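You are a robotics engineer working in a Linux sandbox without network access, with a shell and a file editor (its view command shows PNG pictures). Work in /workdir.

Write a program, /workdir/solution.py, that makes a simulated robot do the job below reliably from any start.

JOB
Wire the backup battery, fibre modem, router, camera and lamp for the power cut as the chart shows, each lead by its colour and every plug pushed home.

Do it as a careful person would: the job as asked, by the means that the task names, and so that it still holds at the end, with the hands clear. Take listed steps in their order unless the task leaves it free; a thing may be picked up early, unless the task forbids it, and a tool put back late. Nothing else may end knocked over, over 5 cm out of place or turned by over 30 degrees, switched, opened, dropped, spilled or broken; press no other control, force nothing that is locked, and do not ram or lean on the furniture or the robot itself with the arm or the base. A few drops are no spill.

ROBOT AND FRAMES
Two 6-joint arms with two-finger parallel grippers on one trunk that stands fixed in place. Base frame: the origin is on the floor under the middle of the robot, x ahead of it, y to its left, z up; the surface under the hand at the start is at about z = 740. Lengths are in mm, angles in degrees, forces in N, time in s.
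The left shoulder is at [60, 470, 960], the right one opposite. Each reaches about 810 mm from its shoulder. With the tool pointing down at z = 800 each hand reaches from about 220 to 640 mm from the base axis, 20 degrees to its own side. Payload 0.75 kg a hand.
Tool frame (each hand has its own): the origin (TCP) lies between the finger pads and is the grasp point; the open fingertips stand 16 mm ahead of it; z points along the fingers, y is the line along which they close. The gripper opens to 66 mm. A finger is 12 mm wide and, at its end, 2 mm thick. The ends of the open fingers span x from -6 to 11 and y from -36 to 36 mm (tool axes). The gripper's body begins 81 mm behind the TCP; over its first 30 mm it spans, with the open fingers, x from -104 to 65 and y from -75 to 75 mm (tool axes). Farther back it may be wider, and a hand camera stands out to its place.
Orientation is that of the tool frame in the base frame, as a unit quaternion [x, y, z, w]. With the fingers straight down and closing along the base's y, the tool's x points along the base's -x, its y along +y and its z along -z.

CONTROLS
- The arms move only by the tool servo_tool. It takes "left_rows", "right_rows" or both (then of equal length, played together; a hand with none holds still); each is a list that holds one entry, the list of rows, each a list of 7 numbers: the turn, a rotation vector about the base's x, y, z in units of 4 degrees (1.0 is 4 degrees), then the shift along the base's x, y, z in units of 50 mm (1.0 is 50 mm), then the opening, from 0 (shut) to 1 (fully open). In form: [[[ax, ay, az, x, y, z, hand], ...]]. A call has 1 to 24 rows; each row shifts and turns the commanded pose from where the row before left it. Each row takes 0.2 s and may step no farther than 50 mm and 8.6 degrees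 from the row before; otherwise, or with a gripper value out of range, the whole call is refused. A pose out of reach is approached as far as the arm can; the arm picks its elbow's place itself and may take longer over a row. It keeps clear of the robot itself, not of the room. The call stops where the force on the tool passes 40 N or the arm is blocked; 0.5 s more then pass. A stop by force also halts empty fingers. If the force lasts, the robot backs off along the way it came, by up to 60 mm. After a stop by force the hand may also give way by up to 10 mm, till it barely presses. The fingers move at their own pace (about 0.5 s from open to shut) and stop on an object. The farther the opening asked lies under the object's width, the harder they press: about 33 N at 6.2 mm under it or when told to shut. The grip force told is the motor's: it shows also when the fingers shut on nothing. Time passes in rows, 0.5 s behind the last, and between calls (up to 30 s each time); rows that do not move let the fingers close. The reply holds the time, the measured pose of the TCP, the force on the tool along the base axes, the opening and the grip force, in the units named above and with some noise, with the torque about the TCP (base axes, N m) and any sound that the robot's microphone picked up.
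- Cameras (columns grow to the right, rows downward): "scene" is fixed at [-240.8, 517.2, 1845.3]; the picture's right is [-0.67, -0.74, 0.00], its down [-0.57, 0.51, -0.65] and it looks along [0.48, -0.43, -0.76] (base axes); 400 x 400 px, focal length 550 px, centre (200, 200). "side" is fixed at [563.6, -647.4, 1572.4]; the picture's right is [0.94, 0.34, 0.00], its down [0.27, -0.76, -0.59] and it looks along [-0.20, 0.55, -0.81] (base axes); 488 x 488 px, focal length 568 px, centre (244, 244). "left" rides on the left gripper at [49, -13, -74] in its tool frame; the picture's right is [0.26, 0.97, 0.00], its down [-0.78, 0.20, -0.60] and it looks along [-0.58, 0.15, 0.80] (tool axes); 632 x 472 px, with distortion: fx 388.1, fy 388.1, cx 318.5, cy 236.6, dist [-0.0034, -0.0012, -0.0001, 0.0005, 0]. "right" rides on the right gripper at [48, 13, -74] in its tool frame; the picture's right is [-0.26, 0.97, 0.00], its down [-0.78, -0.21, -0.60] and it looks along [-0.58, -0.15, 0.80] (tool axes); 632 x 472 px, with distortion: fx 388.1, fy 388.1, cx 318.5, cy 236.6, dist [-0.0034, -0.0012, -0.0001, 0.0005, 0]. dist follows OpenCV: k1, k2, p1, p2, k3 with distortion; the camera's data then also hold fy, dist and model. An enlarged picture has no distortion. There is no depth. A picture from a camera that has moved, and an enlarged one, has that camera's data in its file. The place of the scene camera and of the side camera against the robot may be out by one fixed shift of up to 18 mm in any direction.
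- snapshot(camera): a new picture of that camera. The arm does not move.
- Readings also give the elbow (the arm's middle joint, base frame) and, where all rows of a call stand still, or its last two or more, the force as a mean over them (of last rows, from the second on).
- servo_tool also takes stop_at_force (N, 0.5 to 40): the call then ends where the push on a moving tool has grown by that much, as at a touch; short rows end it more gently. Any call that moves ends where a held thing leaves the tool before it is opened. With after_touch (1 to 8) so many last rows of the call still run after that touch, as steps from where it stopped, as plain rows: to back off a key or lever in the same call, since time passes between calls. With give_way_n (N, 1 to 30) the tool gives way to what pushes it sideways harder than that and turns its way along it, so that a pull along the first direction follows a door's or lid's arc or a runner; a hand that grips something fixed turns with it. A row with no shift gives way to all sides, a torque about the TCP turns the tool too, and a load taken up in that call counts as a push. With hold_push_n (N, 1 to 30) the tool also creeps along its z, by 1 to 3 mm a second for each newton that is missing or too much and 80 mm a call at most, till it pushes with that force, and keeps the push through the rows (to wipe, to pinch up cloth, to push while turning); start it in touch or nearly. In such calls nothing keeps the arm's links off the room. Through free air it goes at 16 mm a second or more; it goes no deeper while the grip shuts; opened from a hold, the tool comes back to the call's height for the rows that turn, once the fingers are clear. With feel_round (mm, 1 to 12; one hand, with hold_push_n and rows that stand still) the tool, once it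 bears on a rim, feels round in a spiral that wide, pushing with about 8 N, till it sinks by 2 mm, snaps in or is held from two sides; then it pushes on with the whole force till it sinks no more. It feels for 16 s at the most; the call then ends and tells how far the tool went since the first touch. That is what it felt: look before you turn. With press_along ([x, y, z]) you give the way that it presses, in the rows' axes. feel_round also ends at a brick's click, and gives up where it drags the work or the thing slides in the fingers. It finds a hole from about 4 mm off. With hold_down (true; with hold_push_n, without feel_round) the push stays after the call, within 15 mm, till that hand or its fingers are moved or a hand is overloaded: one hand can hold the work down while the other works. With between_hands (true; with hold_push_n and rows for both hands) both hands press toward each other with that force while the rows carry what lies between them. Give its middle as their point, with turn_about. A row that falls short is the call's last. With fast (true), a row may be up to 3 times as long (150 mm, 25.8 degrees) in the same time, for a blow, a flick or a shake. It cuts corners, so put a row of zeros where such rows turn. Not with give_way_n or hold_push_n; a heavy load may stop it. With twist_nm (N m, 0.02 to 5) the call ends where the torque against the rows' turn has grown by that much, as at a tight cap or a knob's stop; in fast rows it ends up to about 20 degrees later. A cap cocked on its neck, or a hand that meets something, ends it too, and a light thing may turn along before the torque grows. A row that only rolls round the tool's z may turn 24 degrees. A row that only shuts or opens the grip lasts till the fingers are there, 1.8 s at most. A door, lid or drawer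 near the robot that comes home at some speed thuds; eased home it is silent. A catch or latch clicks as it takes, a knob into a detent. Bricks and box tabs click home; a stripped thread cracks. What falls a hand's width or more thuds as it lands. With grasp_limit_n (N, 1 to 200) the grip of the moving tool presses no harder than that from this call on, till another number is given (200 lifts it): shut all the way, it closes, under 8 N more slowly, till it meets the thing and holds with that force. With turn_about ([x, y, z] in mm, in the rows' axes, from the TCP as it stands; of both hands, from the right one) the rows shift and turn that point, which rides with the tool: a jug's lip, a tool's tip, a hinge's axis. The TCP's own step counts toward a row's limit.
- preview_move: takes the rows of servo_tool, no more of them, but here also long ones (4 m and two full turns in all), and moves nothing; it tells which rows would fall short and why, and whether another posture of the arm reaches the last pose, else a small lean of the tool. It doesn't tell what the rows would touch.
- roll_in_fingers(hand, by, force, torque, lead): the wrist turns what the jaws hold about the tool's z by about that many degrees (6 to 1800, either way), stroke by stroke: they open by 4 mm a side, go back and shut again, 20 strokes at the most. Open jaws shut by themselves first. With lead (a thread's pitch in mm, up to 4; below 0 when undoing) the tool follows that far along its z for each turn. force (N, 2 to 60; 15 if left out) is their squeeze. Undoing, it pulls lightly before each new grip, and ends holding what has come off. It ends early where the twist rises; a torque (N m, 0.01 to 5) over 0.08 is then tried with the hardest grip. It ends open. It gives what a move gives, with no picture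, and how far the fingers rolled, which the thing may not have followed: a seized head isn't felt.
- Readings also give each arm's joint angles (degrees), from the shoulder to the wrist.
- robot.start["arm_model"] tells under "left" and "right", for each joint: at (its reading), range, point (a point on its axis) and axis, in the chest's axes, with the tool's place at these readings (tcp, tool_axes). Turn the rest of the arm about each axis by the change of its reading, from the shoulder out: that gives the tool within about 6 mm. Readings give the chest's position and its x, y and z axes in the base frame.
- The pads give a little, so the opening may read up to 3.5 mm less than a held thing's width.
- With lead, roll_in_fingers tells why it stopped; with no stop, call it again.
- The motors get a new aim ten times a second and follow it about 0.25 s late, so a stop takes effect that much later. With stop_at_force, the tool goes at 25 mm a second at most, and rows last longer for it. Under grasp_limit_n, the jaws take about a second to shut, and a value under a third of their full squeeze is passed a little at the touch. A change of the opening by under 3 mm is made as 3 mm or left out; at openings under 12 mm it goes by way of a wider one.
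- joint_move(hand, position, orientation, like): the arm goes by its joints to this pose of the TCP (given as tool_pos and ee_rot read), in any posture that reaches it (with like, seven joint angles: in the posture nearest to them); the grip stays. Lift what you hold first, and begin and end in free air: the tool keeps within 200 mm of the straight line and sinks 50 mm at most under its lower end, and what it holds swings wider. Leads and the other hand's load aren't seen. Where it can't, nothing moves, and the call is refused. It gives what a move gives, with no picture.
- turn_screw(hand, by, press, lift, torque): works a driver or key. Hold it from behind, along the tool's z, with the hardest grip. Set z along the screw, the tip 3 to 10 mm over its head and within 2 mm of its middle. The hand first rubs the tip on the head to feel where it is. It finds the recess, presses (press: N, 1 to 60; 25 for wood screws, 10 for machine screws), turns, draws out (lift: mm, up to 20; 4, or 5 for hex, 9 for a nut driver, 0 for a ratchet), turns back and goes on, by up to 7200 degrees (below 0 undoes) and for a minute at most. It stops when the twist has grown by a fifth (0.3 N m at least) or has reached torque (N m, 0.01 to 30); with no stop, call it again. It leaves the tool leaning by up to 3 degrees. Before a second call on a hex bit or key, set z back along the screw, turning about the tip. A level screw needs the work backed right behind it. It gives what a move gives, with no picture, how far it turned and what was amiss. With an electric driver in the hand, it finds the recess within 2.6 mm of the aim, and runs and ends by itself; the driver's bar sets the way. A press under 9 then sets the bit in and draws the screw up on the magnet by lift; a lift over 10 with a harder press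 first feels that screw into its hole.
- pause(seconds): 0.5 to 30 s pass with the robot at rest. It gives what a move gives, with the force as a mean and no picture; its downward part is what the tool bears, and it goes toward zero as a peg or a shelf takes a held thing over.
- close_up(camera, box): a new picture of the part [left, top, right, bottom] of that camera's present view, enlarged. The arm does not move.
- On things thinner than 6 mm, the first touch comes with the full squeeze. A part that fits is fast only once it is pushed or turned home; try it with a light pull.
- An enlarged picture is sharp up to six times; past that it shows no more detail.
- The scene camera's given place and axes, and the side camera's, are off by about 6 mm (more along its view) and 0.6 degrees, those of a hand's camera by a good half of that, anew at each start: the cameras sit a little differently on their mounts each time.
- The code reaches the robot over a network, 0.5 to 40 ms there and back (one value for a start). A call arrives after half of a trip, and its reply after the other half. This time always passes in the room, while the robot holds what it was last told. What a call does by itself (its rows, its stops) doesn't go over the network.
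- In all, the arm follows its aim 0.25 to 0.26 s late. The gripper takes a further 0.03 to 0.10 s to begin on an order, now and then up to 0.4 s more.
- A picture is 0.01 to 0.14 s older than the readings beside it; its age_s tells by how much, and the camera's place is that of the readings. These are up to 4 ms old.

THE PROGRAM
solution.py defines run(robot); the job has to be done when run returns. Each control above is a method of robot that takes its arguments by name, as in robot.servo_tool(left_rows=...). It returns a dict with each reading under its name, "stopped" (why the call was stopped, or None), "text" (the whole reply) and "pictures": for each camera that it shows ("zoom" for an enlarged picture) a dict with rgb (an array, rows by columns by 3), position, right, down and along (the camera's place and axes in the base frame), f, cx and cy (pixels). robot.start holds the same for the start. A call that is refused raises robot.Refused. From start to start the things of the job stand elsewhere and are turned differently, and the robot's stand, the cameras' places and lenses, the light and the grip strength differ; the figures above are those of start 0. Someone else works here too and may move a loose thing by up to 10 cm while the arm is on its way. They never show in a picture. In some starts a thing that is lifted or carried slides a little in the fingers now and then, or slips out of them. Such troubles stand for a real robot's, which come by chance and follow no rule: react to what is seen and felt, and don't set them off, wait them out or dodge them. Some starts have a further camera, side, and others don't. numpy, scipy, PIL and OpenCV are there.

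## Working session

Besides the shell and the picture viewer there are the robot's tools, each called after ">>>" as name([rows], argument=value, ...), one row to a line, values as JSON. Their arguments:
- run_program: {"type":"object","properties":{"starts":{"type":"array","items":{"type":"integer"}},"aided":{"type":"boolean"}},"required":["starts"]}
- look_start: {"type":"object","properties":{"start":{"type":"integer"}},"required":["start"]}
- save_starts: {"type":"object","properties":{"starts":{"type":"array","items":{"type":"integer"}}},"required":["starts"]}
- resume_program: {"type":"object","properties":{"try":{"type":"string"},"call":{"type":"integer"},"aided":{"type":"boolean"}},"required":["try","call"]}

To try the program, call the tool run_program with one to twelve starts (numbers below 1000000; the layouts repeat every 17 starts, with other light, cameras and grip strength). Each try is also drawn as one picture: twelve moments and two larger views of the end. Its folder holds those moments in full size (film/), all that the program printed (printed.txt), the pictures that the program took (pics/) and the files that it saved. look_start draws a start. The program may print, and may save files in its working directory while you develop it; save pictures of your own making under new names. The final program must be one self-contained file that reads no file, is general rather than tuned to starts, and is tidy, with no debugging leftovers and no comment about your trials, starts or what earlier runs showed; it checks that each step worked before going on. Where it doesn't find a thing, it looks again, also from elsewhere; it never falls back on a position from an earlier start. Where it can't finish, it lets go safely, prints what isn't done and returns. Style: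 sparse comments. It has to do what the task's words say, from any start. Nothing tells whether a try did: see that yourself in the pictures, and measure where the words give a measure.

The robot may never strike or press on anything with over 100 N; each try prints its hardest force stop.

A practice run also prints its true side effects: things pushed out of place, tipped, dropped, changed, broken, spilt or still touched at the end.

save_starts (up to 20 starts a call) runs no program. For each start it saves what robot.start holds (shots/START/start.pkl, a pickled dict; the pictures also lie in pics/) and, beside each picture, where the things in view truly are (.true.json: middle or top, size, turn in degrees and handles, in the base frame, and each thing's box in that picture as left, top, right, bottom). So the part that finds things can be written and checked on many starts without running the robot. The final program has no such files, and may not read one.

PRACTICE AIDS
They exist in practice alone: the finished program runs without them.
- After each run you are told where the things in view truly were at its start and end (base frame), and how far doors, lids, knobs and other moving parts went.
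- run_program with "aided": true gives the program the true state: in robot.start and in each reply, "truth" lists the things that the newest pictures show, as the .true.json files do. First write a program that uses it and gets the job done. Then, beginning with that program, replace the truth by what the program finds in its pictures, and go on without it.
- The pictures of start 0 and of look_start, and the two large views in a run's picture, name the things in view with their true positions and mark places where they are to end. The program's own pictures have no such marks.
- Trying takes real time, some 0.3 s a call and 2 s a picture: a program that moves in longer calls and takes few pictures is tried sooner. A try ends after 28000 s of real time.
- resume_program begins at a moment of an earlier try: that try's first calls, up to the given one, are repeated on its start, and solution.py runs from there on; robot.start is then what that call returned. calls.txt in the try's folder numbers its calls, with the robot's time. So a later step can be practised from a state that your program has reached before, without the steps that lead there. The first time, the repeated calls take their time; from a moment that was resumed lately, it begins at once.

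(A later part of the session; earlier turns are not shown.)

```bash
cd /workdir && cat src/g_job.py
```

```text
SURVEY_SHIFTS = [(0, 0), (45, 65), (-60, -45), (20, -30), (-30, 30)]
PUSH_FORCES = [1.5, 3, 5, 7, 9, *range(12, 35, 2)]
HOME_GAP_FELT, HOME_GAP_SEEN = 1.5, 2.2
MOST_STEPS = 150


class Job:
    def __init__(self, robot):
        self.robot = robot
        self.arms = [Arm(robot, side) for side in ('left', 'right')]
        self.board, self.active = Board(self.arms), self.arms[1]
        self.labels, self.setbacks, self.unchecked = None, [], []
        self.plan, self.engaged, self.touched, self.fruitless = None, False, False, 0

    def travel(self, arm, goal, margin=12., step=35.):
        """Moves through free air, by a detour up and away from the board if the straight way is not clear."""
        def room(tool):
            return clearance(self.board, tool, max(arm.opening, arm.width), arm.load)

        self.use(arm)
        start = arm.tool()
        margin, lowest = min(margin, room(start) - 2, room(goal) - 2), min(start.p[2], goal.p[2]) - 12
        for back, up in ((0, 0), (40, 10), (0, 50), (80, 30), (50, 90), (-40, 50), (110, 70), (0, 140), (90, 160)):
            aside = self.board.pose.R @ [-back, 0, up]
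            detour = [pose.shifted(aside) for pose in (start, goal) if back + up and arm.slack(pose.shifted(aside)) > 0]
            path = arm.route(detour + [goal], step)
            if all(tool.p[2] > lowest and room(tool) > margin for tool in map(arm.tool, path)):
                return arm.follow(path)
        raise Trouble(f'no clear way for the {arm.side} arm')

    def park(self, arm):
        arm.opening, rest = FULL_OPENING, Pose([300, 350 * arm.sign, NOMINAL_TABLE + 240], hand_axes(0, 0))
        if self.board.pose is None:
            arm.move(rest)
        else:
            self.travel(arm, rest)

    def use(self, arm):
        if self.active is not arm:
            self.park(self.active)
            self.active = arm

    def find_board(self, arm):
        self.use(arm)
        for y, x, pitch in ((150, 270, 15), (80, 270, 15), (220, 270, 15), (120, 330, 15), (20, 250, 12), (150, 230, 5), (-40, 270, 12)):
            arm.move(Pose([x, y * arm.sign, NOMINAL_TABLE + 165], hand_axes(-10 * arm.sign, pitch)))
            view = arm.look()
            if self.board.find(view):
                return view
        raise Trouble(f'the {arm.side} camera does not find the devices')

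    def calibration_poses(self, arm, count):
        """Safe poses that look at the sockets, with joint angles as different as can be."""
        random, poses = np.random.default_rng(0), []
        for y, distance, yaw, pitch, roll in random.uniform((-60, 140, -55, -10, -35), (300, 260, 55, 40, 35), (900, 5)):
            axes = self.board.pose.R @ hand_axes(yaw, pitch, roll)
            pose = arm.aim(self.board.pose([0, y * arm.sign, SOCKET_HEIGHT]), distance, axes, 6)
            sight = self.board.pose.R.T @ pose.R @ arm.mount.R[:, 2]
            if (sight[0] > .6 and sight[2] < -.25 and pose.p[1] * arm.sign > -60 and pose.p[0] > 230 and arm.slack(pose) > 8
                    and pose(hand_points(FULL_OPENING))[:, 2].min() > NOMINAL_TABLE + 50 and clearance(self.board, pose, FULL_OPENING) > 35):
                poses.append(pose)
        angles = np.array([arm.solve(pose) for pose in poses]) * [1.5, 2, 1.5, .7, 1.5, .7]
        chosen = [np.linalg.norm(angles - angles.mean(0), axis=1).argmin()]
        while len(chosen) < count:
            chosen.append(np.linalg.norm(angles[:, None] - angles[chosen], axis=2).min(1).argmax())
        order = [chosen.pop(0)]
        while chosen:
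            order.append(chosen.pop(np.linalg.norm(angles[chosen] - angles[order[-1]], axis=1).argmin()))
        return [poses[k] for k in order]

    def calibrate(self, arm):
        views = [self.find_board(arm)]
        for pose in self.calibration_poses(arm, 14):
            self.travel(arm, pose, 25)
            views.append(arm.look())
            self.board.observe(views[-1], 16)
            self.board.adjust()
        for view in views:
            view.update()
            self.board.observe(view, 4)
        self.board.adjust()
        print('rms', np.sqrt(np.mean(self.board.fit.fun[:-52] ** 2)) * .5, len(self.board.sightings), self.board.state)  #D

    def viewpoint(self, target, distance, arms, yaw=0., pitch=-20.):
        """The arm and pose nearest to a wish from which the camera looks down on a target."""
        options = [(abs(turned) / 10 + abs(raised) / 5 + abs(rolled) / 4 + farther * 30 + 2 * (arm is not self.active), arm,
                    arm.aim(target, distance * (1 + farther), hand_axes(yaw + turned, pitch + raised, rolled)))
                   for turned in (0, -15, 15, -30, 30, -50, 50, -90, 90) for raised in (0, 10, 20, 32) for rolled in (0, -15, 15)
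                   for farther in (0, .25) for arm in arms]
        best = np.inf, None, None
        for cost, arm, pose in sorted(options, key=lambda option: option[0]):
            if cost >= best[0]:
                break
            slack = arm.slack(pose)
            if (slack > 2 and cost + max(0, 12 - slack) < best[0] and clearance(self.board, pose, FULL_OPENING) > 12
                    and pose(hand_points(FULL_OPENING))[:, 2].min() > self.board.pose.p[2] + 55):
                best = cost + max(0, 12 - slack), arm, pose
        return best[1:] if best[1] else None

    def look_from(self, station, points=None):
        """Takes a picture from a viewpoint, enlarged to the points if there are any."""
        if station is None:
            raise Trouble('a place cannot be looked at')
        arm, pose = station
        self.use(arm)
        arm.opening = FULL_OPENING
        self.travel(arm, pose, step=42)
        arm.resync()
        return arm.look() if points is None else arm.zoom(points)

    def survey(self, shift):
        """Maps the table in front of the board."""
        stations = [self.viewpoint(self.board.pose([shift[0] - 125, y + shift[1], 0]), 270, self.arms) for y in range(-410, 401, 135)]
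        stations = sorted(filter(None, stations), key=lambda station: abs(station[1].p[1]) if station[0] is self.active else 2000 - abs(station[1].p[1]))
        grid = self.board.pose(zone_grid(0))
        self.labels, nearest = np.full(grid.shape[:2], UNSEEN, np.int8), np.full(grid.shape[:2], np.inf)
        for station in stations:
            view = self.look_from(station)
            labels, distance = label_table(view, self.board), np.linalg.norm(grid - view.camera.p, axis=-1)
            better = (labels != UNSEEN) & (distance < nearest)
            self.labels[better], nearest[better] = labels[better], distance[better]
        show_map(self)  #D

    def planner(self):
        return Planner(self.board, self.labels, self.setbacks)

    def inspect(self, plan):
        """Looks at a plug from close above, if need be from several sides. Returns the picture and a plan that is based on it."""
        arm, expected = plan.arm, plan.plug
        best, plug = None, expected._replace(score=.33)
        for turned, arms in ((0, [arm]), (70, [arm]), (-70, [arm]), (0, self.arms)):
            station = self.viewpoint(expected.pose([-12, 0, 0]), 160, arms, expected.pose.yaw + plan.hold.flip + turned)
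            if station and plug.score < .55:
                view = self.look_from(station, expected.pose(corners((-58, 32, -35, 35, 0, 0))))
                found = find_plugs(label_table(view, self.board, 2.5), plug.colour, self.board)
                for guess in [near for near in found if np.linalg.norm(near.pose.p - expected.pose.p) < 30][:1] + [expected]:
                    fitted = fit_plug([view], guess._replace(kind=plug.kind), np.array([3, 3, 1.5, 3, 3, 8]), (6, 4, 2.5, 1.5, .8))
                    if fitted.score > plug.score + .05:
                        best, plug = view, fitted
        if best is None:
            raise Trouble(f'the {plug.colour} plug is no longer where it was')
        labels = label_table(best, self.board)
        self.labels = np.where(labels == UNSEEN, self.labels, labels)
        plan = self.planner().direct(plug, plan.socket, [arm], 55) or self.planner().relay(plug, plan.socket, [arm])
        if plan is None:
            raise Trouble(f'there is no room to take the {plug.colour} plug')
        return best, plan

    def close_look(self, arm, plug):
        length = KINDS[plug.kind].body[0]
        return arm.zoom(plug.pose(corners((-length - 14, 12, -13, 13, -10, 10))))

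    def close_on(self, plan):
        """Goes down round a plug and shuts. Returns the plug's pose in the tool's frame."""
        arm, plug, tool = plan.arm, plan.plug, grasp_pose(plan.plug, plan.hold)
        self.engaged = self.touched = True
        arm.move(backed_off(tool, 21))
        arm.glide(FINGERTIP, tool(FINGERTIP), tool.R[:, 2], (15, 10, 6, 3.5, 1.5, 0))
        print('   at grasp', tool.local(arm.tool()(FINGERTIP)) - FINGERTIP, np.degrees(turn_between(tool.R, arm.tool().R)))  #D
        arm.grip(0)
        width = held_width(plug.kind, plan.hold)
        print('   grip', arm.width, width)  #D
        if not max(width - 3.6, 1.2) < arm.width < width + 1.5:
            raise Trouble(f'the fingers did not shut on the {plug.colour} plug alone')
        lying = arm.tool().inverse() @ plug.pose
        forward, across = unit(lying.R[:, 0] * [1, 0, 1]), np.array([0, np.sign(lying.R[1, 1]), 0])
        in_hand = Pose(lying.p * [1, 0, 1], np.transpose([forward, across, np.cross(forward, across)]))
        arm.load = in_hand(corners((0, KINDS[plug.kind].tip[0], -6, 6, -4, 4)))
        return in_hand

    def pick(self, plan, above):
        arm, plug, hold = plan.arm, plan.plug, plan.hold
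        arm.opening = opening_for(plug.kind, hold)
        self.travel(arm, backed_off(grasp_pose(plug, hold), 30))
        views = [above] * (above.arm is arm) + [self.close_look(arm, plug)]
        plug = fit_plug(views, plug, np.array([2, 2, 2 if above.arm is arm else .7, 4, 5, 4]))
        if plug.score < .25:
            raise Trouble(f'the {plug.colour} plug is not where it was')
        in_hand = self.close_on(plan._replace(plug=plug))
        print('   plug at', self.board.pose.local(plug.pose.p), 'in hand', in_hand.p)  #D
        raised = backed_off(arm.tool(), 30)
        arm.move(raised, raised.shifted(UP * 30), step=15)
        return in_hand

    def dangle(self, arm, in_hand, point, yaw, pitch):
        """The tool's pose nearest to a wish for where a held plug's cable starts to hang and how the plug points."""
        changes = itertools.product((0, 30, -30), range(0, 330, 30), (0, -15, 15, -30, 30, -45, 45, -70, 70, -100, 100), (0, -20, 20, -40, 40))
        for dx, dy, turned, raised in sorted(changes, key=lambda change: np.abs(change) @ (1 / np.array([12, 12, 5, 10]))):
            cable = self.board.pose @ Pose(np.add(point, [dx, dy * arm.sign, 0]), heading(yaw + turned, pitch + raised))
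            tool = cable @ Pose([50, 0, 0], np.eye(3)) @ in_hand.inverse()
            if arm.slack(tool) > 8 and clearance(self.board, tool, arm.width) > 20:
                print('   dangle', np.round(point), round(yaw), pitch, (dx, dy, turned, raised))  #D
                return tool
        raise Trouble(f'the {arm.side} arm cannot lift the lead clear')

    def draw_out(self, plan, in_hand):
        """Lifts a lead by its held plug out from under all others, and lays it back on top, on the way to the socket."""
        arm, length = plan.arm, LEAD_LENGTHS[plan.plug.colour] + 20
        start, spot = self.board.pose.inverse() @ plan.plug.pose, self.planner().landing(plan)[1]
        foot, yaw = np.array([min(start.p[0] - 30, -140), start.p[1], 0]), np.clip(start.yaw, -90, 90)
        for height, share, pitch in ((170, .8, 20), (length - 90, .6, 45), (length + 45, .6, 60)):
            self.travel(arm, self.dangle(arm, in_hand, foot + UP * height, yaw * share, pitch), step=20)
        foot, yaw = spot.p * [1, 1, 0], -spot.yaw * 2 / 3
        above = self.dangle(arm, in_hand, foot + UP * (length + 45), yaw, 60)
        self.travel(arm, above, step=15)
        self.robot.pause(seconds=4)
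        foot = self.board.pose.local((above @ in_hand)([-50, 0, 0])) * [1, 1, 0]
        way = np.array([-150, place_of(plan.socket) + 60 * np.sign(yaw), 0]) - foot
        for ahead, height, pitch in ((.05, .98, 60), (.43, .76, 35), (.65, .44, 15)):
            point = foot + unit(way) * min(ahead * length, np.linalg.norm(way) + 40) + UP * height * length
            self.travel(arm, self.dangle(arm, in_hand, point, yaw, pitch), step=14)

    def swing_over(self, plan, in_hand):
        """Carries a lead's second plug toward its socket, as high over the other leads as the cable allows."""
        arm, anchor = plan.arm, self.board.mouth(mate_of(plan.socket))([-35, 0, 0])
        start, gate = arm.tool(), gate_pose(arm, self.board.mouth(plan.socket), in_hand)
        for share in (.1, .5, .9):
            tool = start.toward(gate, share)
            tail = tool(in_hand([-35, 0, 0])) - anchor
            room = np.sqrt(max((LEAD_LENGTHS[plan.plug.colour] - 40) ** 2 - tail[:2] @ tail[:2], 0))
            tool = tool.shifted(UP * max(min(room, 130) - tail[2], 0))
            if arm.slack(tool) > 3 and clearance(self.board, tool, arm.width, arm.load) > 15:
                self.travel(arm, tool, step=25)

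    def let_go(self, arm):
        arm.grip(max(arm.opening, arm.width + 14))
        arm.load, self.engaged, tool = np.zeros((0, 3)), False, arm.tool()
        for away in (backed_off(tool, 38), backed_off(tool, 25), tool.shifted(UP * 30)):
            if arm.slack(away) > 0:
                return arm.move(away, step=14)

    def lay_down(self, plan):
        arm, tool = plan.arm, grasp_pose(plan.plug._replace(pose=plan.spot), plan.hold)
        self.travel(arm, backed_off(tool, 30).shifted(UP * 30), step=25)
        arm.move(backed_off(tool, 21), step=15)
        arm.glide(FINGERTIP, tool(FINGERTIP), tool.R[:, 2], (13, 7, 3, .5))
        self.let_go(arm)

    def free_hand(self):
        """After a failed step, lays down what is carried and takes the fingers clear."""
        arm = self.active
        depth, _, height = self.board.pose.local(arm.tool()(FINGERTIP))
        if self.engaged and len(arm.load) and arm.width > 1.2 and depth < -35 and height > 12:
            try:
                self.lay_down(self.planner().aside(self.plan))
            except Trouble as trouble:
                print(trouble)
        if self.engaged:
            self.let_go(arm)

    def line_up(self, plan, in_hand):
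        """Brings a held plug before its socket and measures both. Returns the socket's pose and the plug's in the hand."""
        arm, mouth = plan.arm, self.board.mouth(plan.socket)
        self.travel(arm, gate_pose(arm, mouth, in_hand), step=25)
        held = plan.plug._replace(pose=arm.tool() @ in_hand)
        view = arm.zoom(np.vstack([held.pose(corners((-36, 10, -12, 12, -9, 9))), mouth(corners((0, 0, -14, 14, -10, 12)))]))
        held = fit_held(view, held)
        print('   held', round(held.score, 2), in_hand.local(view.tool.local(held.pose.p)), np.degrees(turn_between(np.eye(3), in_hand.R.T @ view.tool.R.T @ held.pose.R)))  #D
        in_hand = view.tool.inverse() @ held.pose
        if held.score < .2 or arm.width < 5 or clearance(self.board, mouth @ in_hand.inverse(), arm.width) < -1:
            raise Trouble(f'the {held.colour} plug has slipped')
        place = match_socket(view, plan.socket, mouth, 3)
        print('   socket', None if place is None else mouth.local(place), arm.width)  #D
        return mouth if place is None else Pose(place, mouth.R), in_hand

    def approach(self, plan, mouth, in_hand):
        """Steers a held plug's tip into the socket's mouth. Returns by how much the command leads the joints in free air."""
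        arm, length, axis = plan.arm, KINDS[plan.socket.kind].tip[0], mouth.R[:, 0]
        tip, home = in_hand([length, 0, 0]), mouth @ in_hand.inverse()
        for _ in range(3):
            arm.move(home.shifted(-axis * (length + 45)), step=20)
            arm.move(home.shifted(-axis * (length + 22)), step=10)
            error = arm.glide(tip, mouth.p, axis, (15, 10, 7, 4.8, 3.2, 1.7))
            print('   settled', error, mouth.local(arm.tool()(tip)), np.degrees(turn_between(home.R, arm.tool().R)))  #D
            if error < .9:
                break
        lead = arm.command - arm.q
        arm.glide(tip, mouth.p, axis, (0, -1.5, -3))
        return lead

    def push_home(self, plan, mouth, in_hand, lead):
        """Pushes harder and harder till the plug snaps in, then eases off. Tells whether it went all the way."""
        arm, length, axis = plan.arm, KINDS[plan.socket.kind].tip[0], mouth.R[:, 0]
        tip, home = in_hand([length, 0, 0]), mouth @ in_hand.inverse()

        def gap():
            return -mouth.local(arm.tool()(in_hand.p))[0]

        def press(force, ahead=1., capped=True):
            command = arm.joints_for(home.shifted(axis * (ahead - gap()))) + lead + arm.bend(tip, axis, force, capped)
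            arm.send([(arm.command + command) / 2, command, command] if capped else [command, arm.command])
            print('   push', force, mouth.local(arm.tool()(tip)) - [length, 0, 0], np.degrees(turn_between(home.R, arm.tool().R)), arm.force, arm.width)  #D

        on_rim = False
        try:
            for force in PUSH_FORCES:
                press(force)
                on_rim = force >= 12 and gap() > length - 1.2
                if arm.heard_snap or on_rim or gap() < -3 or np.linalg.norm(arm.force) > 35:
                    break
            if not (arm.heard_snap or on_rim or gap() < HOME_GAP_FELT):
                press(force + 12, capped=False)
        except Trouble as trouble:
            print(trouble)
        snapped = arm.heard_snap
        press(0, 0)
        return snapped or gap() < HOME_GAP_FELT

    def plug_in(self, plan, in_hand):
        for _ in range(2):
            mouth, in_hand = self.line_up(plan, in_hand)
            checkpoint(self, plan=plan, mouth=mouth, in_hand=in_hand)  #D
            self.unchecked += [plan.socket] * (plan.socket not in self.unchecked)
            if self.push_home(plan, mouth, in_hand, self.approach(plan, mouth, in_hand)):
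                self.board.filled.add(plan.socket)
                return self.let_go(plan.arm)
            self.draw_back(plan.arm)
        raise Trouble(f'the {plan.plug.colour} plug does not go in')

    def draw_back(self, arm):
        arm.move(arm.tool().shifted(self.board.pose.R[:, 0] * -45), step=6)

    def reseat(self, plug, socket):
        """Takes hold of a plug that is only part way in and pushes it on."""
        self.plan = plan = self.planner().regrip(plug, socket)
        arm = plan.arm
        self.use(arm)
        self.board.filled.discard(socket)
        arm.opening = opening_for(plug.kind, plan.hold)
        self.travel(arm, backed_off(grasp_pose(plug, plan.hold), 35))
        in_hand = self.close_on(plan)
        if not self.push_home(plan, self.board.mouth(socket), in_hand, arm.sag):
            self.draw_back(arm)
            return self.plug_in(plan, in_hand)
        self.board.filled.add(socket)
        self.unchecked.append(socket)
        self.let_go(arm)

    def plug_at(self, socket):
        """The plug in a socket as seen from above, or None if there is none."""
        mouth = self.board.mouth(socket)
        for yaw, pitch in ((0, -10), (30, 0), (-30, 0)):
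            station = self.viewpoint(mouth([-12, 0, 0]), 150, self.arms, yaw, pitch)
            view = self.look_from(station, mouth(corners((-42, 12, -13, 13, -10, 10))))
            plug = fit_plug([view], Plug(0, socket.colour, socket.kind, mouth), np.array([6, .5, .4, 1, 1, 1]), (5, 3, 1.5, .8))
            if plug.score > .35:
                return plug
        return None

    def check(self, socket):
        """Looks whether a socket's plug is home, and pushes it on if it stands out."""
        plug = self.plug_at(socket)
        print('   gap', plug and -self.board.mouth(socket).local(plug.pose.p)[0], socket.device, socket.label)  #D
        if plug is None:
            self.board.filled.discard(socket)
        elif self.board.mouth(socket).local(plug.pose.p)[0] < -HOME_GAP_SEEN:
            self.reseat(plug, socket)
        else:
            self.board.filled.add(socket)

    def next_plug(self):
        """Maps the table and moves one plug to its socket or to a better place."""
        self.survey(SURVEY_SHIFTS[self.fruitless % len(SURVEY_SHIFTS)])
        checkpoint(self)  #D
        self.fruitless += 1
        self.plan = self.planner().next_plan()
        if self.plan is None:
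            raise Trouble('no loose plug can be taken')
        above, self.plan = self.inspect(self.plan)
        print('PLAN', self.robot.calls, self.plan.socket, round(self.plan.cost), self.plan.arm.side, tuple(self.plan.hold), self.plan.spot and self.board.pose.local(self.plan.spot.p))  #D
        in_hand = self.pick(self.plan, above)
        self.fruitless = 0
        if self.plan.spot is not None:
            return self.lay_down(self.plan)
        (self.swing_over if mate_of(self.plan.socket) in self.board.filled else self.draw_out)(self.plan, in_hand)
        self.plug_in(self.plan, in_hand)

    def wire(self):
        """Works till every plug has been seen at home with nothing touched since, or till no more headway is made."""
        for _ in range(MOST_STEPS):
            complete = len(self.board.filled) == len(SOCKETS)
            if self.touched and (complete or self.fruitless > 2 or any(arm.heard_pop for arm in self.arms)):
                self.unchecked, self.touched = SOCKETS[::self.active.sign], False
                for arm in self.arms:
                    arm.heard_pop = False
            if not self.unchecked and (complete or self.fruitless > 15):
                return
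            try:
                self.free_hand()
                self.plan = None
                if self.unchecked:
                    self.check(self.unchecked.pop(0))
                else:
                    self.next_plug()
            except (Trouble, self.robot.Refused) as trouble:
                print('TROUBLE', self.robot.calls, end=' ')  #D
                print(trouble)
                self.setbacks += [self.plan] if self.plan else []

    def finish(self):
        for step in (self.free_hand, lambda: self.park(self.active)):
            try:
                step()
            except (Trouble, self.robot.Refused) as trouble:
                print(trouble)
        for socket in SOCKETS:
            if socket not in self.board.filled or socket in self.unchecked:
                print(f'not done: the {socket.colour} plug for {socket.device} {socket.label}')


def run(robot):
    job = Job(robot)
    try:
        for arm in job.arms:
            job.calibrate(arm)
    except (Trouble, robot.Refused) as trouble:
        print(f'nothing is wired: {trouble}')
        return
    pickle.dump(dict(state=job.board.state, errors=[a.errors for a in job.arms]), open('cal.pkl', 'wb'))  #D
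    job.wire()
    job.finish()
```

```bash
cd /workdir && cat dbg.py sm.py gp.py gf.py mp.py lg.py exp/trace.py exp/p.py; ls; ls tries 2>/dev/null
```

```text
import pickle, time, os, sys
np.set_printoptions(precision=2, suppress=True, linewidth=190)
LOG = []
CALL_CAP = 1900


def note(arm, reply):
    extra = [l for l in reply['text'].split('\n') if not l.startswith(('left_', 'right_', 'chest', 'clock', 'stops so far')) and 'joints allow' not in l]
    if extra or reply['stopped']:
        print('  NOTE', getattr(arm.robot, 'calls', 0), reply['clock'], reply['stopped'], extra)
    LOG.append(('move', getattr(arm.robot, 'calls', 0), arm.side, arm.command.copy(), arm.q.copy(), arm.sag.copy(), arm.force.copy(), arm.width))


class Recorder:
    def __init__(self, robot):
        self.inner, self.start, self.calls, self.record, self.truth = robot, robot.start, 0, [], robot.start.get('truth')
        self.Refused = robot.Refused

    def __getattr__(self, name):
        if name.startswith('__') or name == 'inner':
        def call(**kw):
            self.calls += 1
            if self.calls > CALL_CAP: raise RuntimeError('call cap')
            reply = getattr(self.inner, name)(**kw)
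            light = dict(reply)
            if 'pictures' in light:
                light['pictures'] = {k: dict({a: b for a, b in v.items() if a != 'rgb'}, png=cv2.imencode('.png', np.ascontiguousarray(v['rgb']), [cv2.IMWRITE_PNG_COMPRESSION, 1])[1]) for k, v in reply['pictures'].items()}
            if reply.get('truth'):
                self.truth = reply['truth']
            self.record.append((self.calls, name, kw, light))
            return reply
        return call

    def save(self):
        pickle.dump(dict(start=self.start, record=self.record, log=LOG), open('log.pkl', 'wb'))
        ims = [im for f in FITS for im in f]
        for k in range(0, len(ims), 16):
            page = (ims[k:k + 16] + [np.zeros_like(ims[0])] * 16)[:16]
            cv2.imwrite(f'fits{k // 16}.jpg', np.vstack([np.hstack(page[i:i + 4]) for i in range(0, 16, 4)]))


FITS = []


def show_fit(views, plug, change, edges):
    print(f'   fit {views[-1].call} v{len(views)} {plug.colour} {plug.kind} {plug.score:.2f}', change)
    ims = []
    for v, e in zip(views, edges):
        pts, n, scale = outline(v, plug.pose, plug.kind); u = v.pixels(plug.pose(pts)); c = v.pixels(plug.pose([-13, 0, 0]))
        k = 7 / scale; M = np.array([[-k, 0, 160 + k * c[0]], [0, -k, 140 + k * c[1]]])
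        im = cv2.warpAffine((255 * (v.rgb / 255.) ** .7).astype('u1')[..., ::-1].copy(), M, (320, 280), flags=cv2.INTER_LINEAR)
        for p in u @ M[:, :2].T + M[:, 2]: cv2.circle(im, tuple((p * 8).astype(int)), 5, (255, 0, 255), -1, cv2.LINE_AA, 3)
        for p in e[2] @ M[:, :2].T + M[:, 2]: cv2.circle(im, tuple((p * 8).astype(int)), 5, (255, 255, 0), -1, cv2.LINE_AA, 3)
        cv2.putText(im, f'{v.call} {plug.kind} {plug.score:.2f}', (3, 14), 0, .5, (255, 255, 255)); ims.append(im)
    FITS.append(ims)


def checkpoint(job, **more):
    robot = job.robot
    views, job.board.sightings, fit = job.board.sightings, [], job.board.__dict__.pop('fit', None)
    job.__dict__.pop('views', None)
    state = dict(job={k: v for k, v in job.__dict__.items() if k not in ('robot', 'arms', 'board')}, state=job.board.state, more=more,
                 arms=[{k: v for k, v in a.__dict__.items() if k != 'robot'} for a in job.arms])
    job.board.sightings = views
    pickle.dump(flatten(state, job), open(f'ck{robot.calls}.pkl', 'wb')); print('CHECKPOINT', robot.calls)


def flatten(x, job):
    if isinstance(x, Pose): return ('@Pose', x.p, x.R)
    if isinstance(x, Arm): return ('@Arm', job.arms.index(x))
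    if hasattr(x, '_fields'): return ('@' + type(x).__name__, *[flatten(v, job) for v in x])
    if isinstance(x, dict): return ('@dict', [(flatten(k, job), flatten(v, job)) for k, v in x.items()])
    if isinstance(x, set): return ('@set', [flatten(v, job) for v in x])
    if isinstance(x, (list, tuple)): return type(x)(flatten(v, job) for v in x)
    return x


def unflatten(x, job):
    if isinstance(x, tuple) and x and isinstance(x[0], str) and x[0].startswith('@'):
        if x[0] == '@Arm': return job.arms[x[1]]
        if x[0] == '@dict': return {unflatten(k, job): unflatten(v, job) for k, v in x[1]}
        if x[0] == '@set': return {unflatten(v, job) for v in x[1]}
        return globals()[x[0][1:]](*[unflatten(v, job) for v in x[1:]])
    if isinstance(x, (list, tuple)): return type(x)(unflatten(v, job) for v in x)
    return x


def restore(robot, run, call):
    start = robot.start
    robot.start = pickle.load(open(f'/workdir/runs/{run}/log.pkl', 'rb'))['start']
    job = Job(robot); robot.calls = call
    state = unflatten(pickle.load(open(f'/workdir/runs/{run}/ck{call}.pkl', 'rb')), job)
    job.__dict__.update(state['job']); job.board.set_state(state['state'])
    for a, d in zip(job.arms, state['arms']): a.__dict__.update(d)
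    return job, state['more']


PAL = np.array([(0, 255, 255), (0, 0, 255), (0, 0, 0), (255, 80, 0), (255, 255, 255), (0, 200, 0), (90, 90, 90), (40, 70, 110), (60, 100, 150)], 'u1')


def show_map(job):
    im = PAL[job.labels][::-1, ::-1].copy(); cv2.putText(im, str(job.robot.calls), (3, 280), 0, .6, (255, 255, 255))
    cv2.imwrite(f'map{job.robot.calls:04d}.png', im)
import sys,re,glob
# compact: one line per plan; -a prints all, else only odd ones
ALL='-a' in sys.argv
runs=[r.split('/')[-1] for a in sys.argv[1:] if a!='-a' for r in sorted(glob.glob(f'runs/{a}*' if 'start' not in a else f'runs/{a}'),key=lambda r:int(r.split('start')[1]))]
f=lambda l:[float(x) for x in re.findall(r'-?\d+\.?\d*(?:e-?\d+)?',l)]
for run in runs:
    out=''; push=[]; lines=[]; order=''; gaps=[]; last=None
    def fp():
        global push,out
        if push:
            P=[f(l) for l in push]; L=P[-2] if len(P)>1 else P[-1]
            out+=' F%d x%.1f'%(L[0],L[1]); push=[]
    def flush():
        global out
        fp()
        odd=any(k in out for k in('!!','RELAY','heard','None','held','OUT','RESYNC')) or len(re.findall(r' h\d',out))>1
        if out and (ALL or odd): lines.append(out)
        out=''
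    fit=None; tail=''
    for l in open(f'runs/{run}/dbg.txt'):
        t=l.strip()
        if t.startswith('push'): push.append(l); continue
        if t.startswith('NOTE'):
            if 'snap' in l: out+='*'
            elif 'heard' in l: out+=' '+re.search(r'heard[^\']*',l).group(0)
            continue
        fp()
        if t.startswith('fit'):
            w=t.split(); s=float(w[5]); fit=(w[1],max(s,fit[1])) if fit and fit[0]==w[1] else (w[1],s); continue
        if t.startswith('PLAN'):
            flush(); m=re.search(r"PLAN (\d+) Socket\(device='(\w+)', label='([\w ]+)'.*colour='(\w+)'\) (\d+) (\w+) \((.*?)\) (.*)",t)
            out=f'{m[1]} {m[2][:3]} {m[4][:3]} c{m[5]} {m[6][0]} '+m[7].replace(' ','').replace(',0.7,0,',';')+('' if m[8]=='None' else ' RELAY')+' i%d'%(fit[1]*100)
            order+=m[4][0].upper() if m[4]=='blue' else m[4][0]
        elif t.startswith('TROUBLE'): out+=' !! '+t[8:70]; flush()
        elif t.startswith('time'): flush(); tail='t%d calls %s'%(float(t.split()[1]),t.split()[2])
        elif t.startswith(('Trace','nothing','not done','File')) or 'Error' in t: flush(); lines.append(t[:150])
        elif t.startswith('the '): out+=' held-up'
        elif t.startswith('resync'): out+=' RESYNC'
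        elif t.startswith('held'): out+=' h%d'%(f(t)[0]*100)+(' roll%d'%f(t)[4] if abs(f(t)[4])>4 else '')
        elif t.startswith('settled'): out+=' s%.1f'%f(t)[0]
        elif t.startswith('grip'): out+=' p%d g%.1f'%(fit[1]*100 if fit else 0,f(t)[0])
        elif t.startswith('gap'):
            if 'None' in t: out+=' None:'+''.join(t.split()[2:])
            else:
                gaps.append(f(t)[0])
                if gaps[-1]>2.2: out+=' OUT%.1f'%gaps[-1]
    flush()
    print('==',run,order,tail,'gaps %.1f..%.1f'%(min(gaps[-12:]),max(gaps[-12:])) if gaps else ''); 
    for l in lines: print('  ',l)
import sys,pickle,cv2,numpy as np
# gp.py run cols scale calls...   montage of the pictures of these calls (or a range a-b)
run,cols,sc=sys.argv[1],int(sys.argv[2]),float(sys.argv[3])
L=pickle.load(open(f'runs/{run}/log.pkl','rb')); want=set()
for a in sys.argv[4:]:
    lo,hi=(a.split('-')*2)[:2]; want|=set(range(int(lo),int(hi)+1))
ims=[]
for n,name,kw,r in L['record']:
    if n in want and r.get('pictures'):
        for k,p in r['pictures'].items():
            im=cv2.imdecode(p['png'],1)[::-1,::-1,::-1]; im=(255*(im/255.)**.75).astype('u1')
            im=cv2.resize(im,(int(632*sc),int(472*sc)),interpolation=cv2.INTER_AREA); cv2.putText(im,f'{n} {kw["camera"]}',(4,14),0,.5,(0,255,255)); ims.append(im)
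while len(ims)%cols: ims.append(ims[0]*0)
cv2.imwrite('v/a.png',np.vstack([np.hstack(ims[i:i+cols]) for i in range(0,len(ims),cols)]))
import sys,re,cv2,numpy as np
# gf.py run:call[,call..] ...  montage of fit pictures by call number
ims=[]
for a in sys.argv[1:]:
    run,calls=a.split(':'); calls=set(calls.split(',')); k=0; L=[l for l in open(f'runs/{run}/dbg.txt')]
    for i,l in enumerate(L):
        if l.startswith('   fit '):
            n=int(l.split()[2][1])
            if l.split()[1] in calls:
                print(run,l.strip())
                for j in range(k,k+n):
                    p=cv2.imread(f'runs/{run}/fits{j//16}.jpg'); r,c=divmod(j%16,4); ims.append(p[r*280:r*280+280,c*320:c*320+320])
            k+=n
while len(ims)%4: ims.append(ims[0]*0)
cv2.imwrite('v/a.png',np.vstack([np.hstack(ims[i:i+4]) for i in range(0,len(ims),4)]))
import sys,glob,cv2,numpy as np
# mp.py cols scale run:i,j,k ... maps by index (negative allowed) or by call (c123)
cols,sc=int(sys.argv[1]),float(sys.argv[2]); ims=[]
for a in sys.argv[3:]:
    run,idx=a.split(':'); fs=sorted(glob.glob(f'runs/{run}/map*.png'))
    for i in idx.split(','):
        f=[f for f in fs if int(f[-8:-4])<=int(i[1:])][-1] if i[0]=='c' else fs[int(i)]
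        im=cv2.resize(cv2.imread(f)[:250,40:-40],None,fx=sc,fy=sc,interpolation=cv2.INTER_AREA); cv2.putText(im,run.split('start')[1]+':'+f[-8:-4],(3,im.shape[0]-5),0,.45,(255,255,255)); ims.append(cv2.copyMakeBorder(im,0,2,0,2,0))
while len(ims)%cols: ims.append(ims[0]*0)
cv2.imwrite('v/a.png',np.vstack([np.hstack(ims[i:i+cols]) for i in range(0,len(ims),cols)]))
import sys,pickle,numpy as np
np.set_printoptions(precision=1,suppress=True,linewidth=200)
# lg.py run a-b : command vs measured joints
L=pickle.load(open(f'runs/{sys.argv[1]}/log.pkl','rb')); a,b=map(int,sys.argv[2].split('-'))
R={n:(name,kw,r) for n,name,kw,r in L['record']}
for _,n,side,c,q,sag,F,w in L['log']:
    if a<=n<=b:
        name,kw,r=R[n]; rows=len(kw[side+'_rows'][0])
        extra=[l for l in r['text'].split('\n') if not l.startswith(('left_','right_','chest','clock','stops so far'))]
        print(n,side[0],rows,'q',np.degrees(q).round().astype(int),'c-q',np.degrees(c-q),'sag',np.degrees(sag) if '-s' in sys.argv else '','p',np.round(r[side+'_tool_pos']).astype(int),'F',F.round().astype(int),w,(' '.join(extra))[:int(sys.argv[3]) if len(sys.argv)>3 else 150])
def run(robot):
    import traceback
    robot = Recorder(robot); sys.stdout = open('dbg.txt', 'w', buffering=1)
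    try:
        job, _ = restore(robot, RUN, CALL)
        job.plan = job.planner().next_plan()
        above, plan = job.inspect(job.plan); job.plan = plan; arm = plan.arm
        in_hand = job.pick(plan, above)
        follow = arm.follow; shots = []
        def traced(path):
            size = 4 if len(shots) >= 3 else 99
            for k in range(0, len(path) - 1, size):
                follow(path[k:k + size + 1])
                r = robot.close_up(camera='scene', box=BOX); shots.append(1)
                P = [(*job.board.pose.local(t['centre']).round().astype(int).tolist(), t['yaw'], t.get('tilt')) for t in r['truth'] if plan.plug.colour + ' plug' in t['name']]
                tail = job.board.pose.inverse() @ arm.tool() @ in_hand
                print('T', robot.calls, 'hand', tail([-50, 0, 0]).round(), round(tail.yaw), P)
        arm.follow = traced
        job.draw_out(plan, in_hand)
        job.line_up(plan, in_hand)
    except Exception:
        print(traceback.format_exc())
    finally:
        robot.save(); sys.stdout.flush()
RUN, CALL, BOX = '021_start24', 318, [40, 60, 300, 320]
an1.py
an2.py
an3.py
an4.py
an5.py
ba.py
ba2.py
board1.pkl
board1.py
board2.py
build.py
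cal1.py
cal_s0.pkl
dbg.py
ed.py
exp
fv.py
gauge.pkl
gf.py
gp.py
gv.py
ins.pkl
kin.py
lg.py
lib.py
m.py
mkcal.py
montage.py
montage2.py
mp.py
off.py
ov.py
pics
pl.py
pv.py
runs
shots
sight.pkl
sm.py
solution.py
src
src_old1
src_old2
start0
t1.py
t10.py
t11.py
t12.py
t13.py
t14.py
t15.py
t16.py
t17.py
t2.py
t20.py
t21.py
t22.py
t23.py
t24.py
t25.py
t26.py
t27.py
t28.py
t3.py
t4.py
t5.py
t6.py
t7.py
t8.py
t9.py
tr.py
v
```

```bash
cd /workdir && ls runs | tail -30; ls runs/021_start24 | head -50; python3 mp.py 2 0.7 021_start24:0 021_start25:0 021_start28:0 021_start37:0 021_start30:0 021_start31:0
```

```text
018_start11
018_start12
018_start9
019_start11
019_start13
019_start14
019_start15
019_start16
019_start17
019_start18
019_start19
019_start20
019_start21
019_start22
019_start23
020_start20
021_start24
021_start25
021_start26
021_start27
021_start28
021_start29
021_start30
021_start31
021_start32
021_start33
021_start35
021_start37
022_start24
023_start24
cal.pkl
calls.txt
chart.png
ck104.pkl
ck142.pkl
ck161.pkl
ck199.pkl
ck223.pkl
ck262.pkl
ck280.pkl
ck318.pkl
ck342.pkl
ck381.pkl
ck399.pkl
ck440.pkl
ck467.pkl
ck488.pkl
ck536.pkl
ck562.pkl
ck602.pkl
ck621.pkl
ck658.pkl
ck685.pkl
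ck731.pkl
ck750.pkl
ck786.pkl
ck81.pkl
ck811.pkl
ck850.pkl
ck868.pkl
dbg.txt
film
film.png
fits0.jpg
fits1.jpg
fits2.jpg
fits3.jpg
fits4.jpg
fits5.jpg
fits6.jpg
fits7.jpg
fits8.jpg
log.pkl
map0081.png
map0142.png
map0199.png
map0262.png
map0318.png
map0381.png
map0440.png
```

View /workdir/v/a.png

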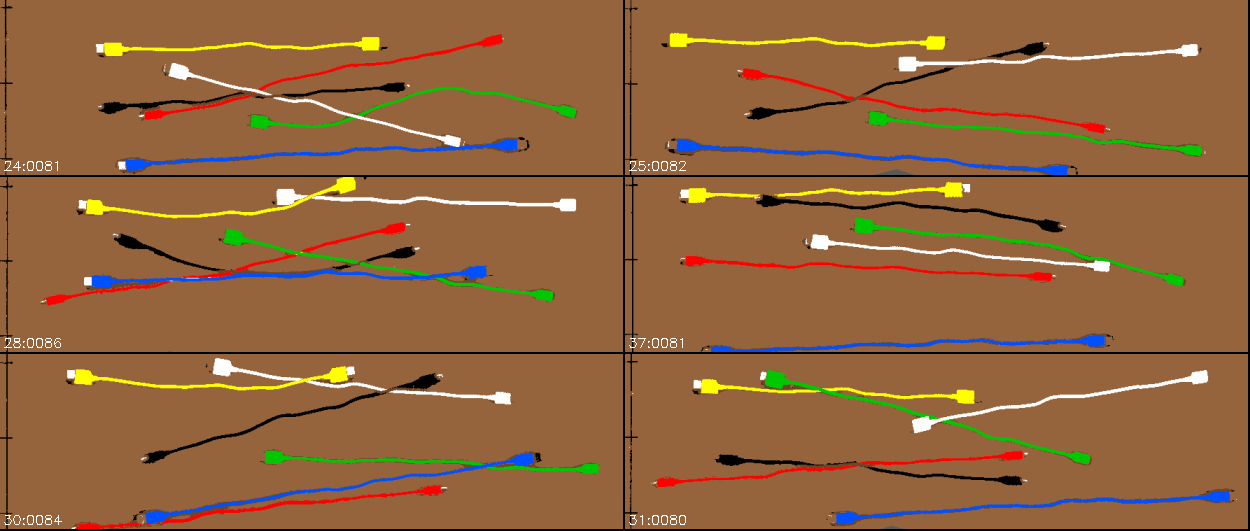

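View /workdir/start0/pics/000_side.png

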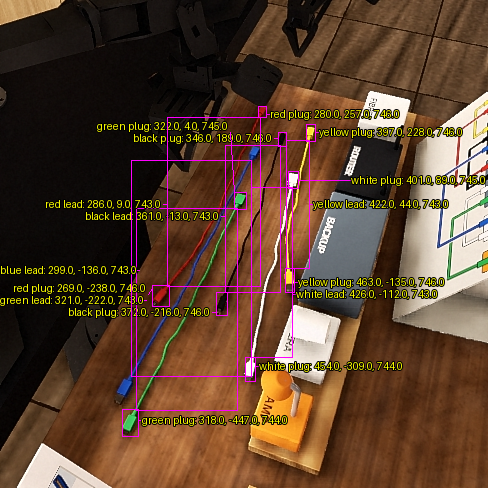

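```bash
cd /workdir && python3 mp.py 2 0.7 021_start24:0,1,2,3,4,5,6,7,8,9,10,11; python3 sm.py -a 021_start24 | cut -c1-170
```

```text
== 021_start24 yyrrbbwwwggBB t2747 calls 917 gaps -1.3..1.1
   83 FIB yel c5 l 12,25,0;6 i88 p82 g12.9 h99 s0.7* F14 x-2.5
   145 ROU yel c6 l 16,20,0;6 i90 p80 g12.9 h99 s0.5* F14 x-2.5
   202 FIB red c2 l 12,25,0;6 i95 p89 g10.3 h100 s0.9* F16 x-0.0
   264 BAC red c13 r 12,25,20;6 i91 p85 g10.3 h100 s0.3* F14 x0.9
   321 BAC bla c3 r 12,25,0;6 i64 p68 g10.6 h98 s0.1* F16 x0.9
   383 ROU bla c3 l 12,25,0;6 i67 p73 g10.6 h100 s0.8* F20 x0.8
   442 BAC whi c9 r 12,35,0;6 i74 p55 g16.0 h77 roll-6 s0.3 F12 x-11.0 h93 roll6 s0.2 F12 x-10.5 !! 507 the white plug does not go in
    None:BACKUPUSBA
   539 BAC whi c8 r 9,25,0;6 i78 p78 g16.0 h100 s0.4* F18 x-1.6
   605 CAM whi c2 r 12,25,0;6 i84 p78 g12.2 h92 s0.5* F12 x-0.4
   662 BAC gre c3 r 12,25,0;6 i90 p80 g16.0 h94 s1.1 s0.4* F14 x-2.2
   734 LAM gre c15 r 12,20,0;6 i86 p84 g11.8 h77 s0.7* F9 x-1.8
   789 CAM blu c2 r 12,25,0;6 i82 p59 g12.9 h86 s0.5* F16 x-1.0
   852 ROU blu c6 l 12,20,0;6 i93 p83 g12.9 h81 s0.1* F18 x-1.1
```

View /workdir/v/a.png

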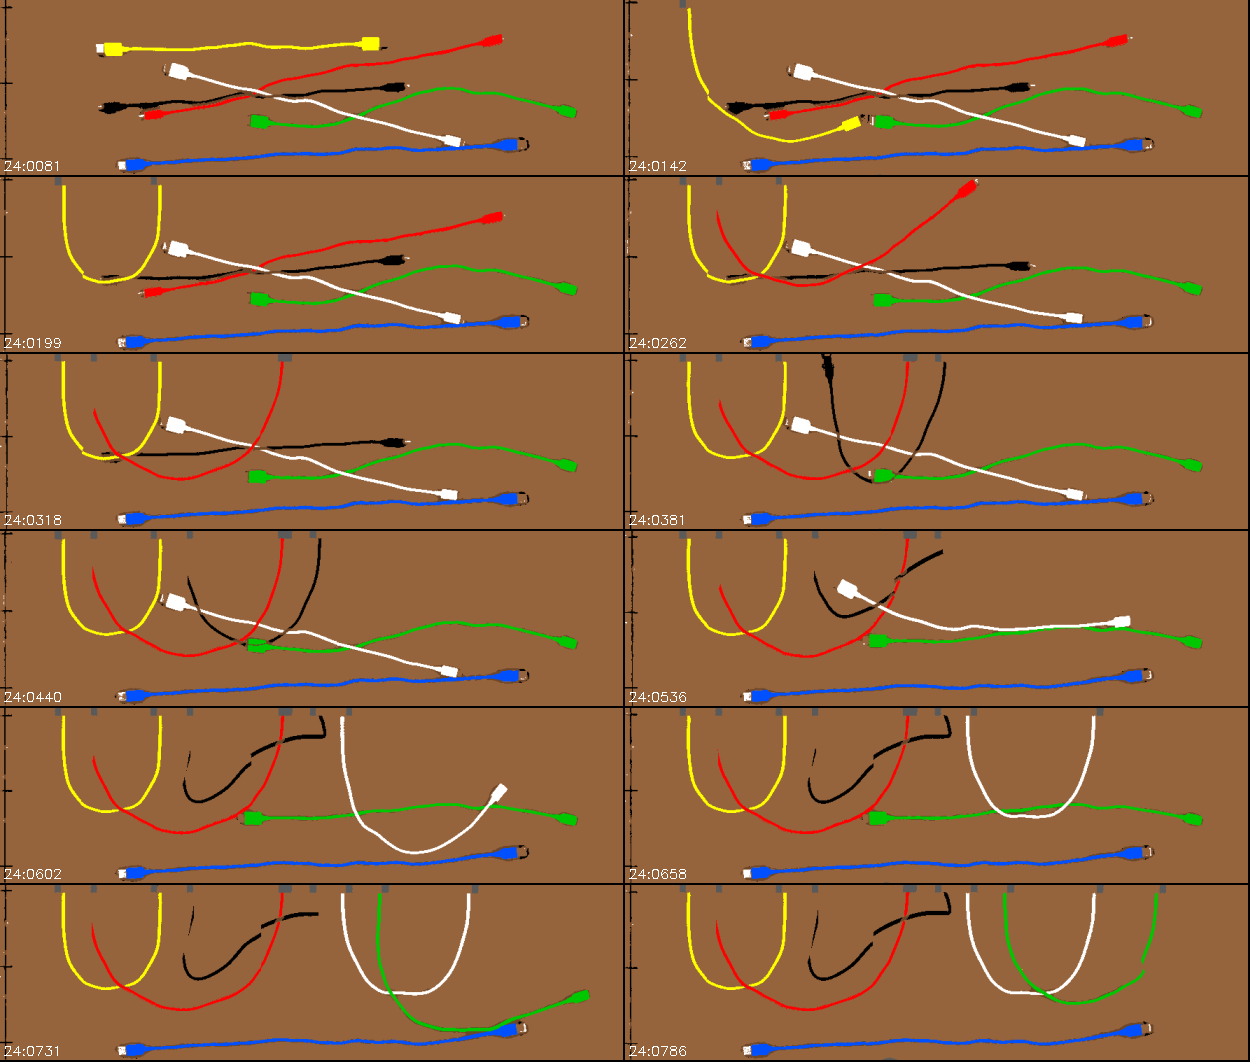

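```bash
cd /workdir && python3 sm.py 019 | grep "^==\|not done" | cut -c1-120; python3 mp.py 3 0.5 019_start11:0,-1 019_start13:0 019_start14:0 019_start15:0 019_start16:0 019_start17:0 019_start18:0 019_start19:0 019_start20:0 019_start21:0 019_start22:0 019_start23:0 021_start26:0 021_start27:0 021_start29:0 021_start32:0 021_start33:0
```

```text
== 019_start11 yyyyyyywgywbwwrryBBBBBBBBBBbBBBBBBBBBBBBBBBBBBBBBBBBBBBBBBBBBBBBBBBBBBBBBBBBBBBBBBBBBBBBBBBBBBBBBBBBBBBBB
   not done: the blue plug for CAMERA LAN
   not done: the green plug for LAMP 5V
== 019_start13 yyybbwwwwwrrBBgg t2158 calls 1130 gaps -1.4..1.2
== 019_start14 ggyywwbrrBBbbbbbbbbb t2806 calls 1385 gaps -0.7..1.6
   not done: the black plug for ROUTER 12V
== 019_start15 wwwwwyyggggrrbbbBBBBB t2939 calls 1358 gaps -1.2..1.2
== 019_start16 yyyyyrrwwwwbbwwbbggBBwwbbwwbwbwwbwbwwbbww t3995 calls 2167 gaps -1.0..0.8
   not done: the black plug for ROUTER 12V
   not done: the white plug for BACKUP USB A
   not done: the white plug for CAMERA 5V
== 019_start17 yywwwbbbbbbggBBrr t2048 calls 1095 gaps -1.1..1.3
== 019_start18 yyrrwww t1497 calls 764 gaps -1.0..1.5
   not done: the black plug for ROUTER 12V
   not done: the blue plug for ROUTER LAN
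   not done: the black plug for BACKUP 12V
   not done: the white plug for BACKUP USB A
   not done: the green plug for BACKUP USB B
   not done: the blue plug for CAMERA LAN
   not done: the green plug for LAMP 5V
== 019_start19 yyywwggbbBBBbrrgbbb t3052 calls 1573 gaps -1.3..2.4
   not done: the green plug for BACKUP USB B
   not done: the white plug for CAMERA 5V
== 019_start20 bbggggw t1422 calls 715 gaps -1.2..0.3
   not done: the yellow plug for FIBRE LAN
   not done: the red plug for FIBRE 9V
   not done: the yellow plug for ROUTER WAN
   not done: the blue plug for ROUTER LAN
   not done: the red plug for BACKUP 9V
   not done: the white plug for BACKUP USB A
   not done: the blue plug for CAMERA LAN
   not done: the white plug for CAMERA 5V
== 019_start21 wwwyyybggBBrrbbbbbbb t2588 calls 1426 gaps -1.5..0.9
   not done: the black plug for ROUTER 12V
== 019_start22 yywwgggbrrBBbb t2256 calls 1186 gaps -1.7..0.3
   not done: the black plug for BACKUP 12V
== 019_start23 yybbwwwggggBBrr t2109 calls 1100 gaps -0.7..1.1
```

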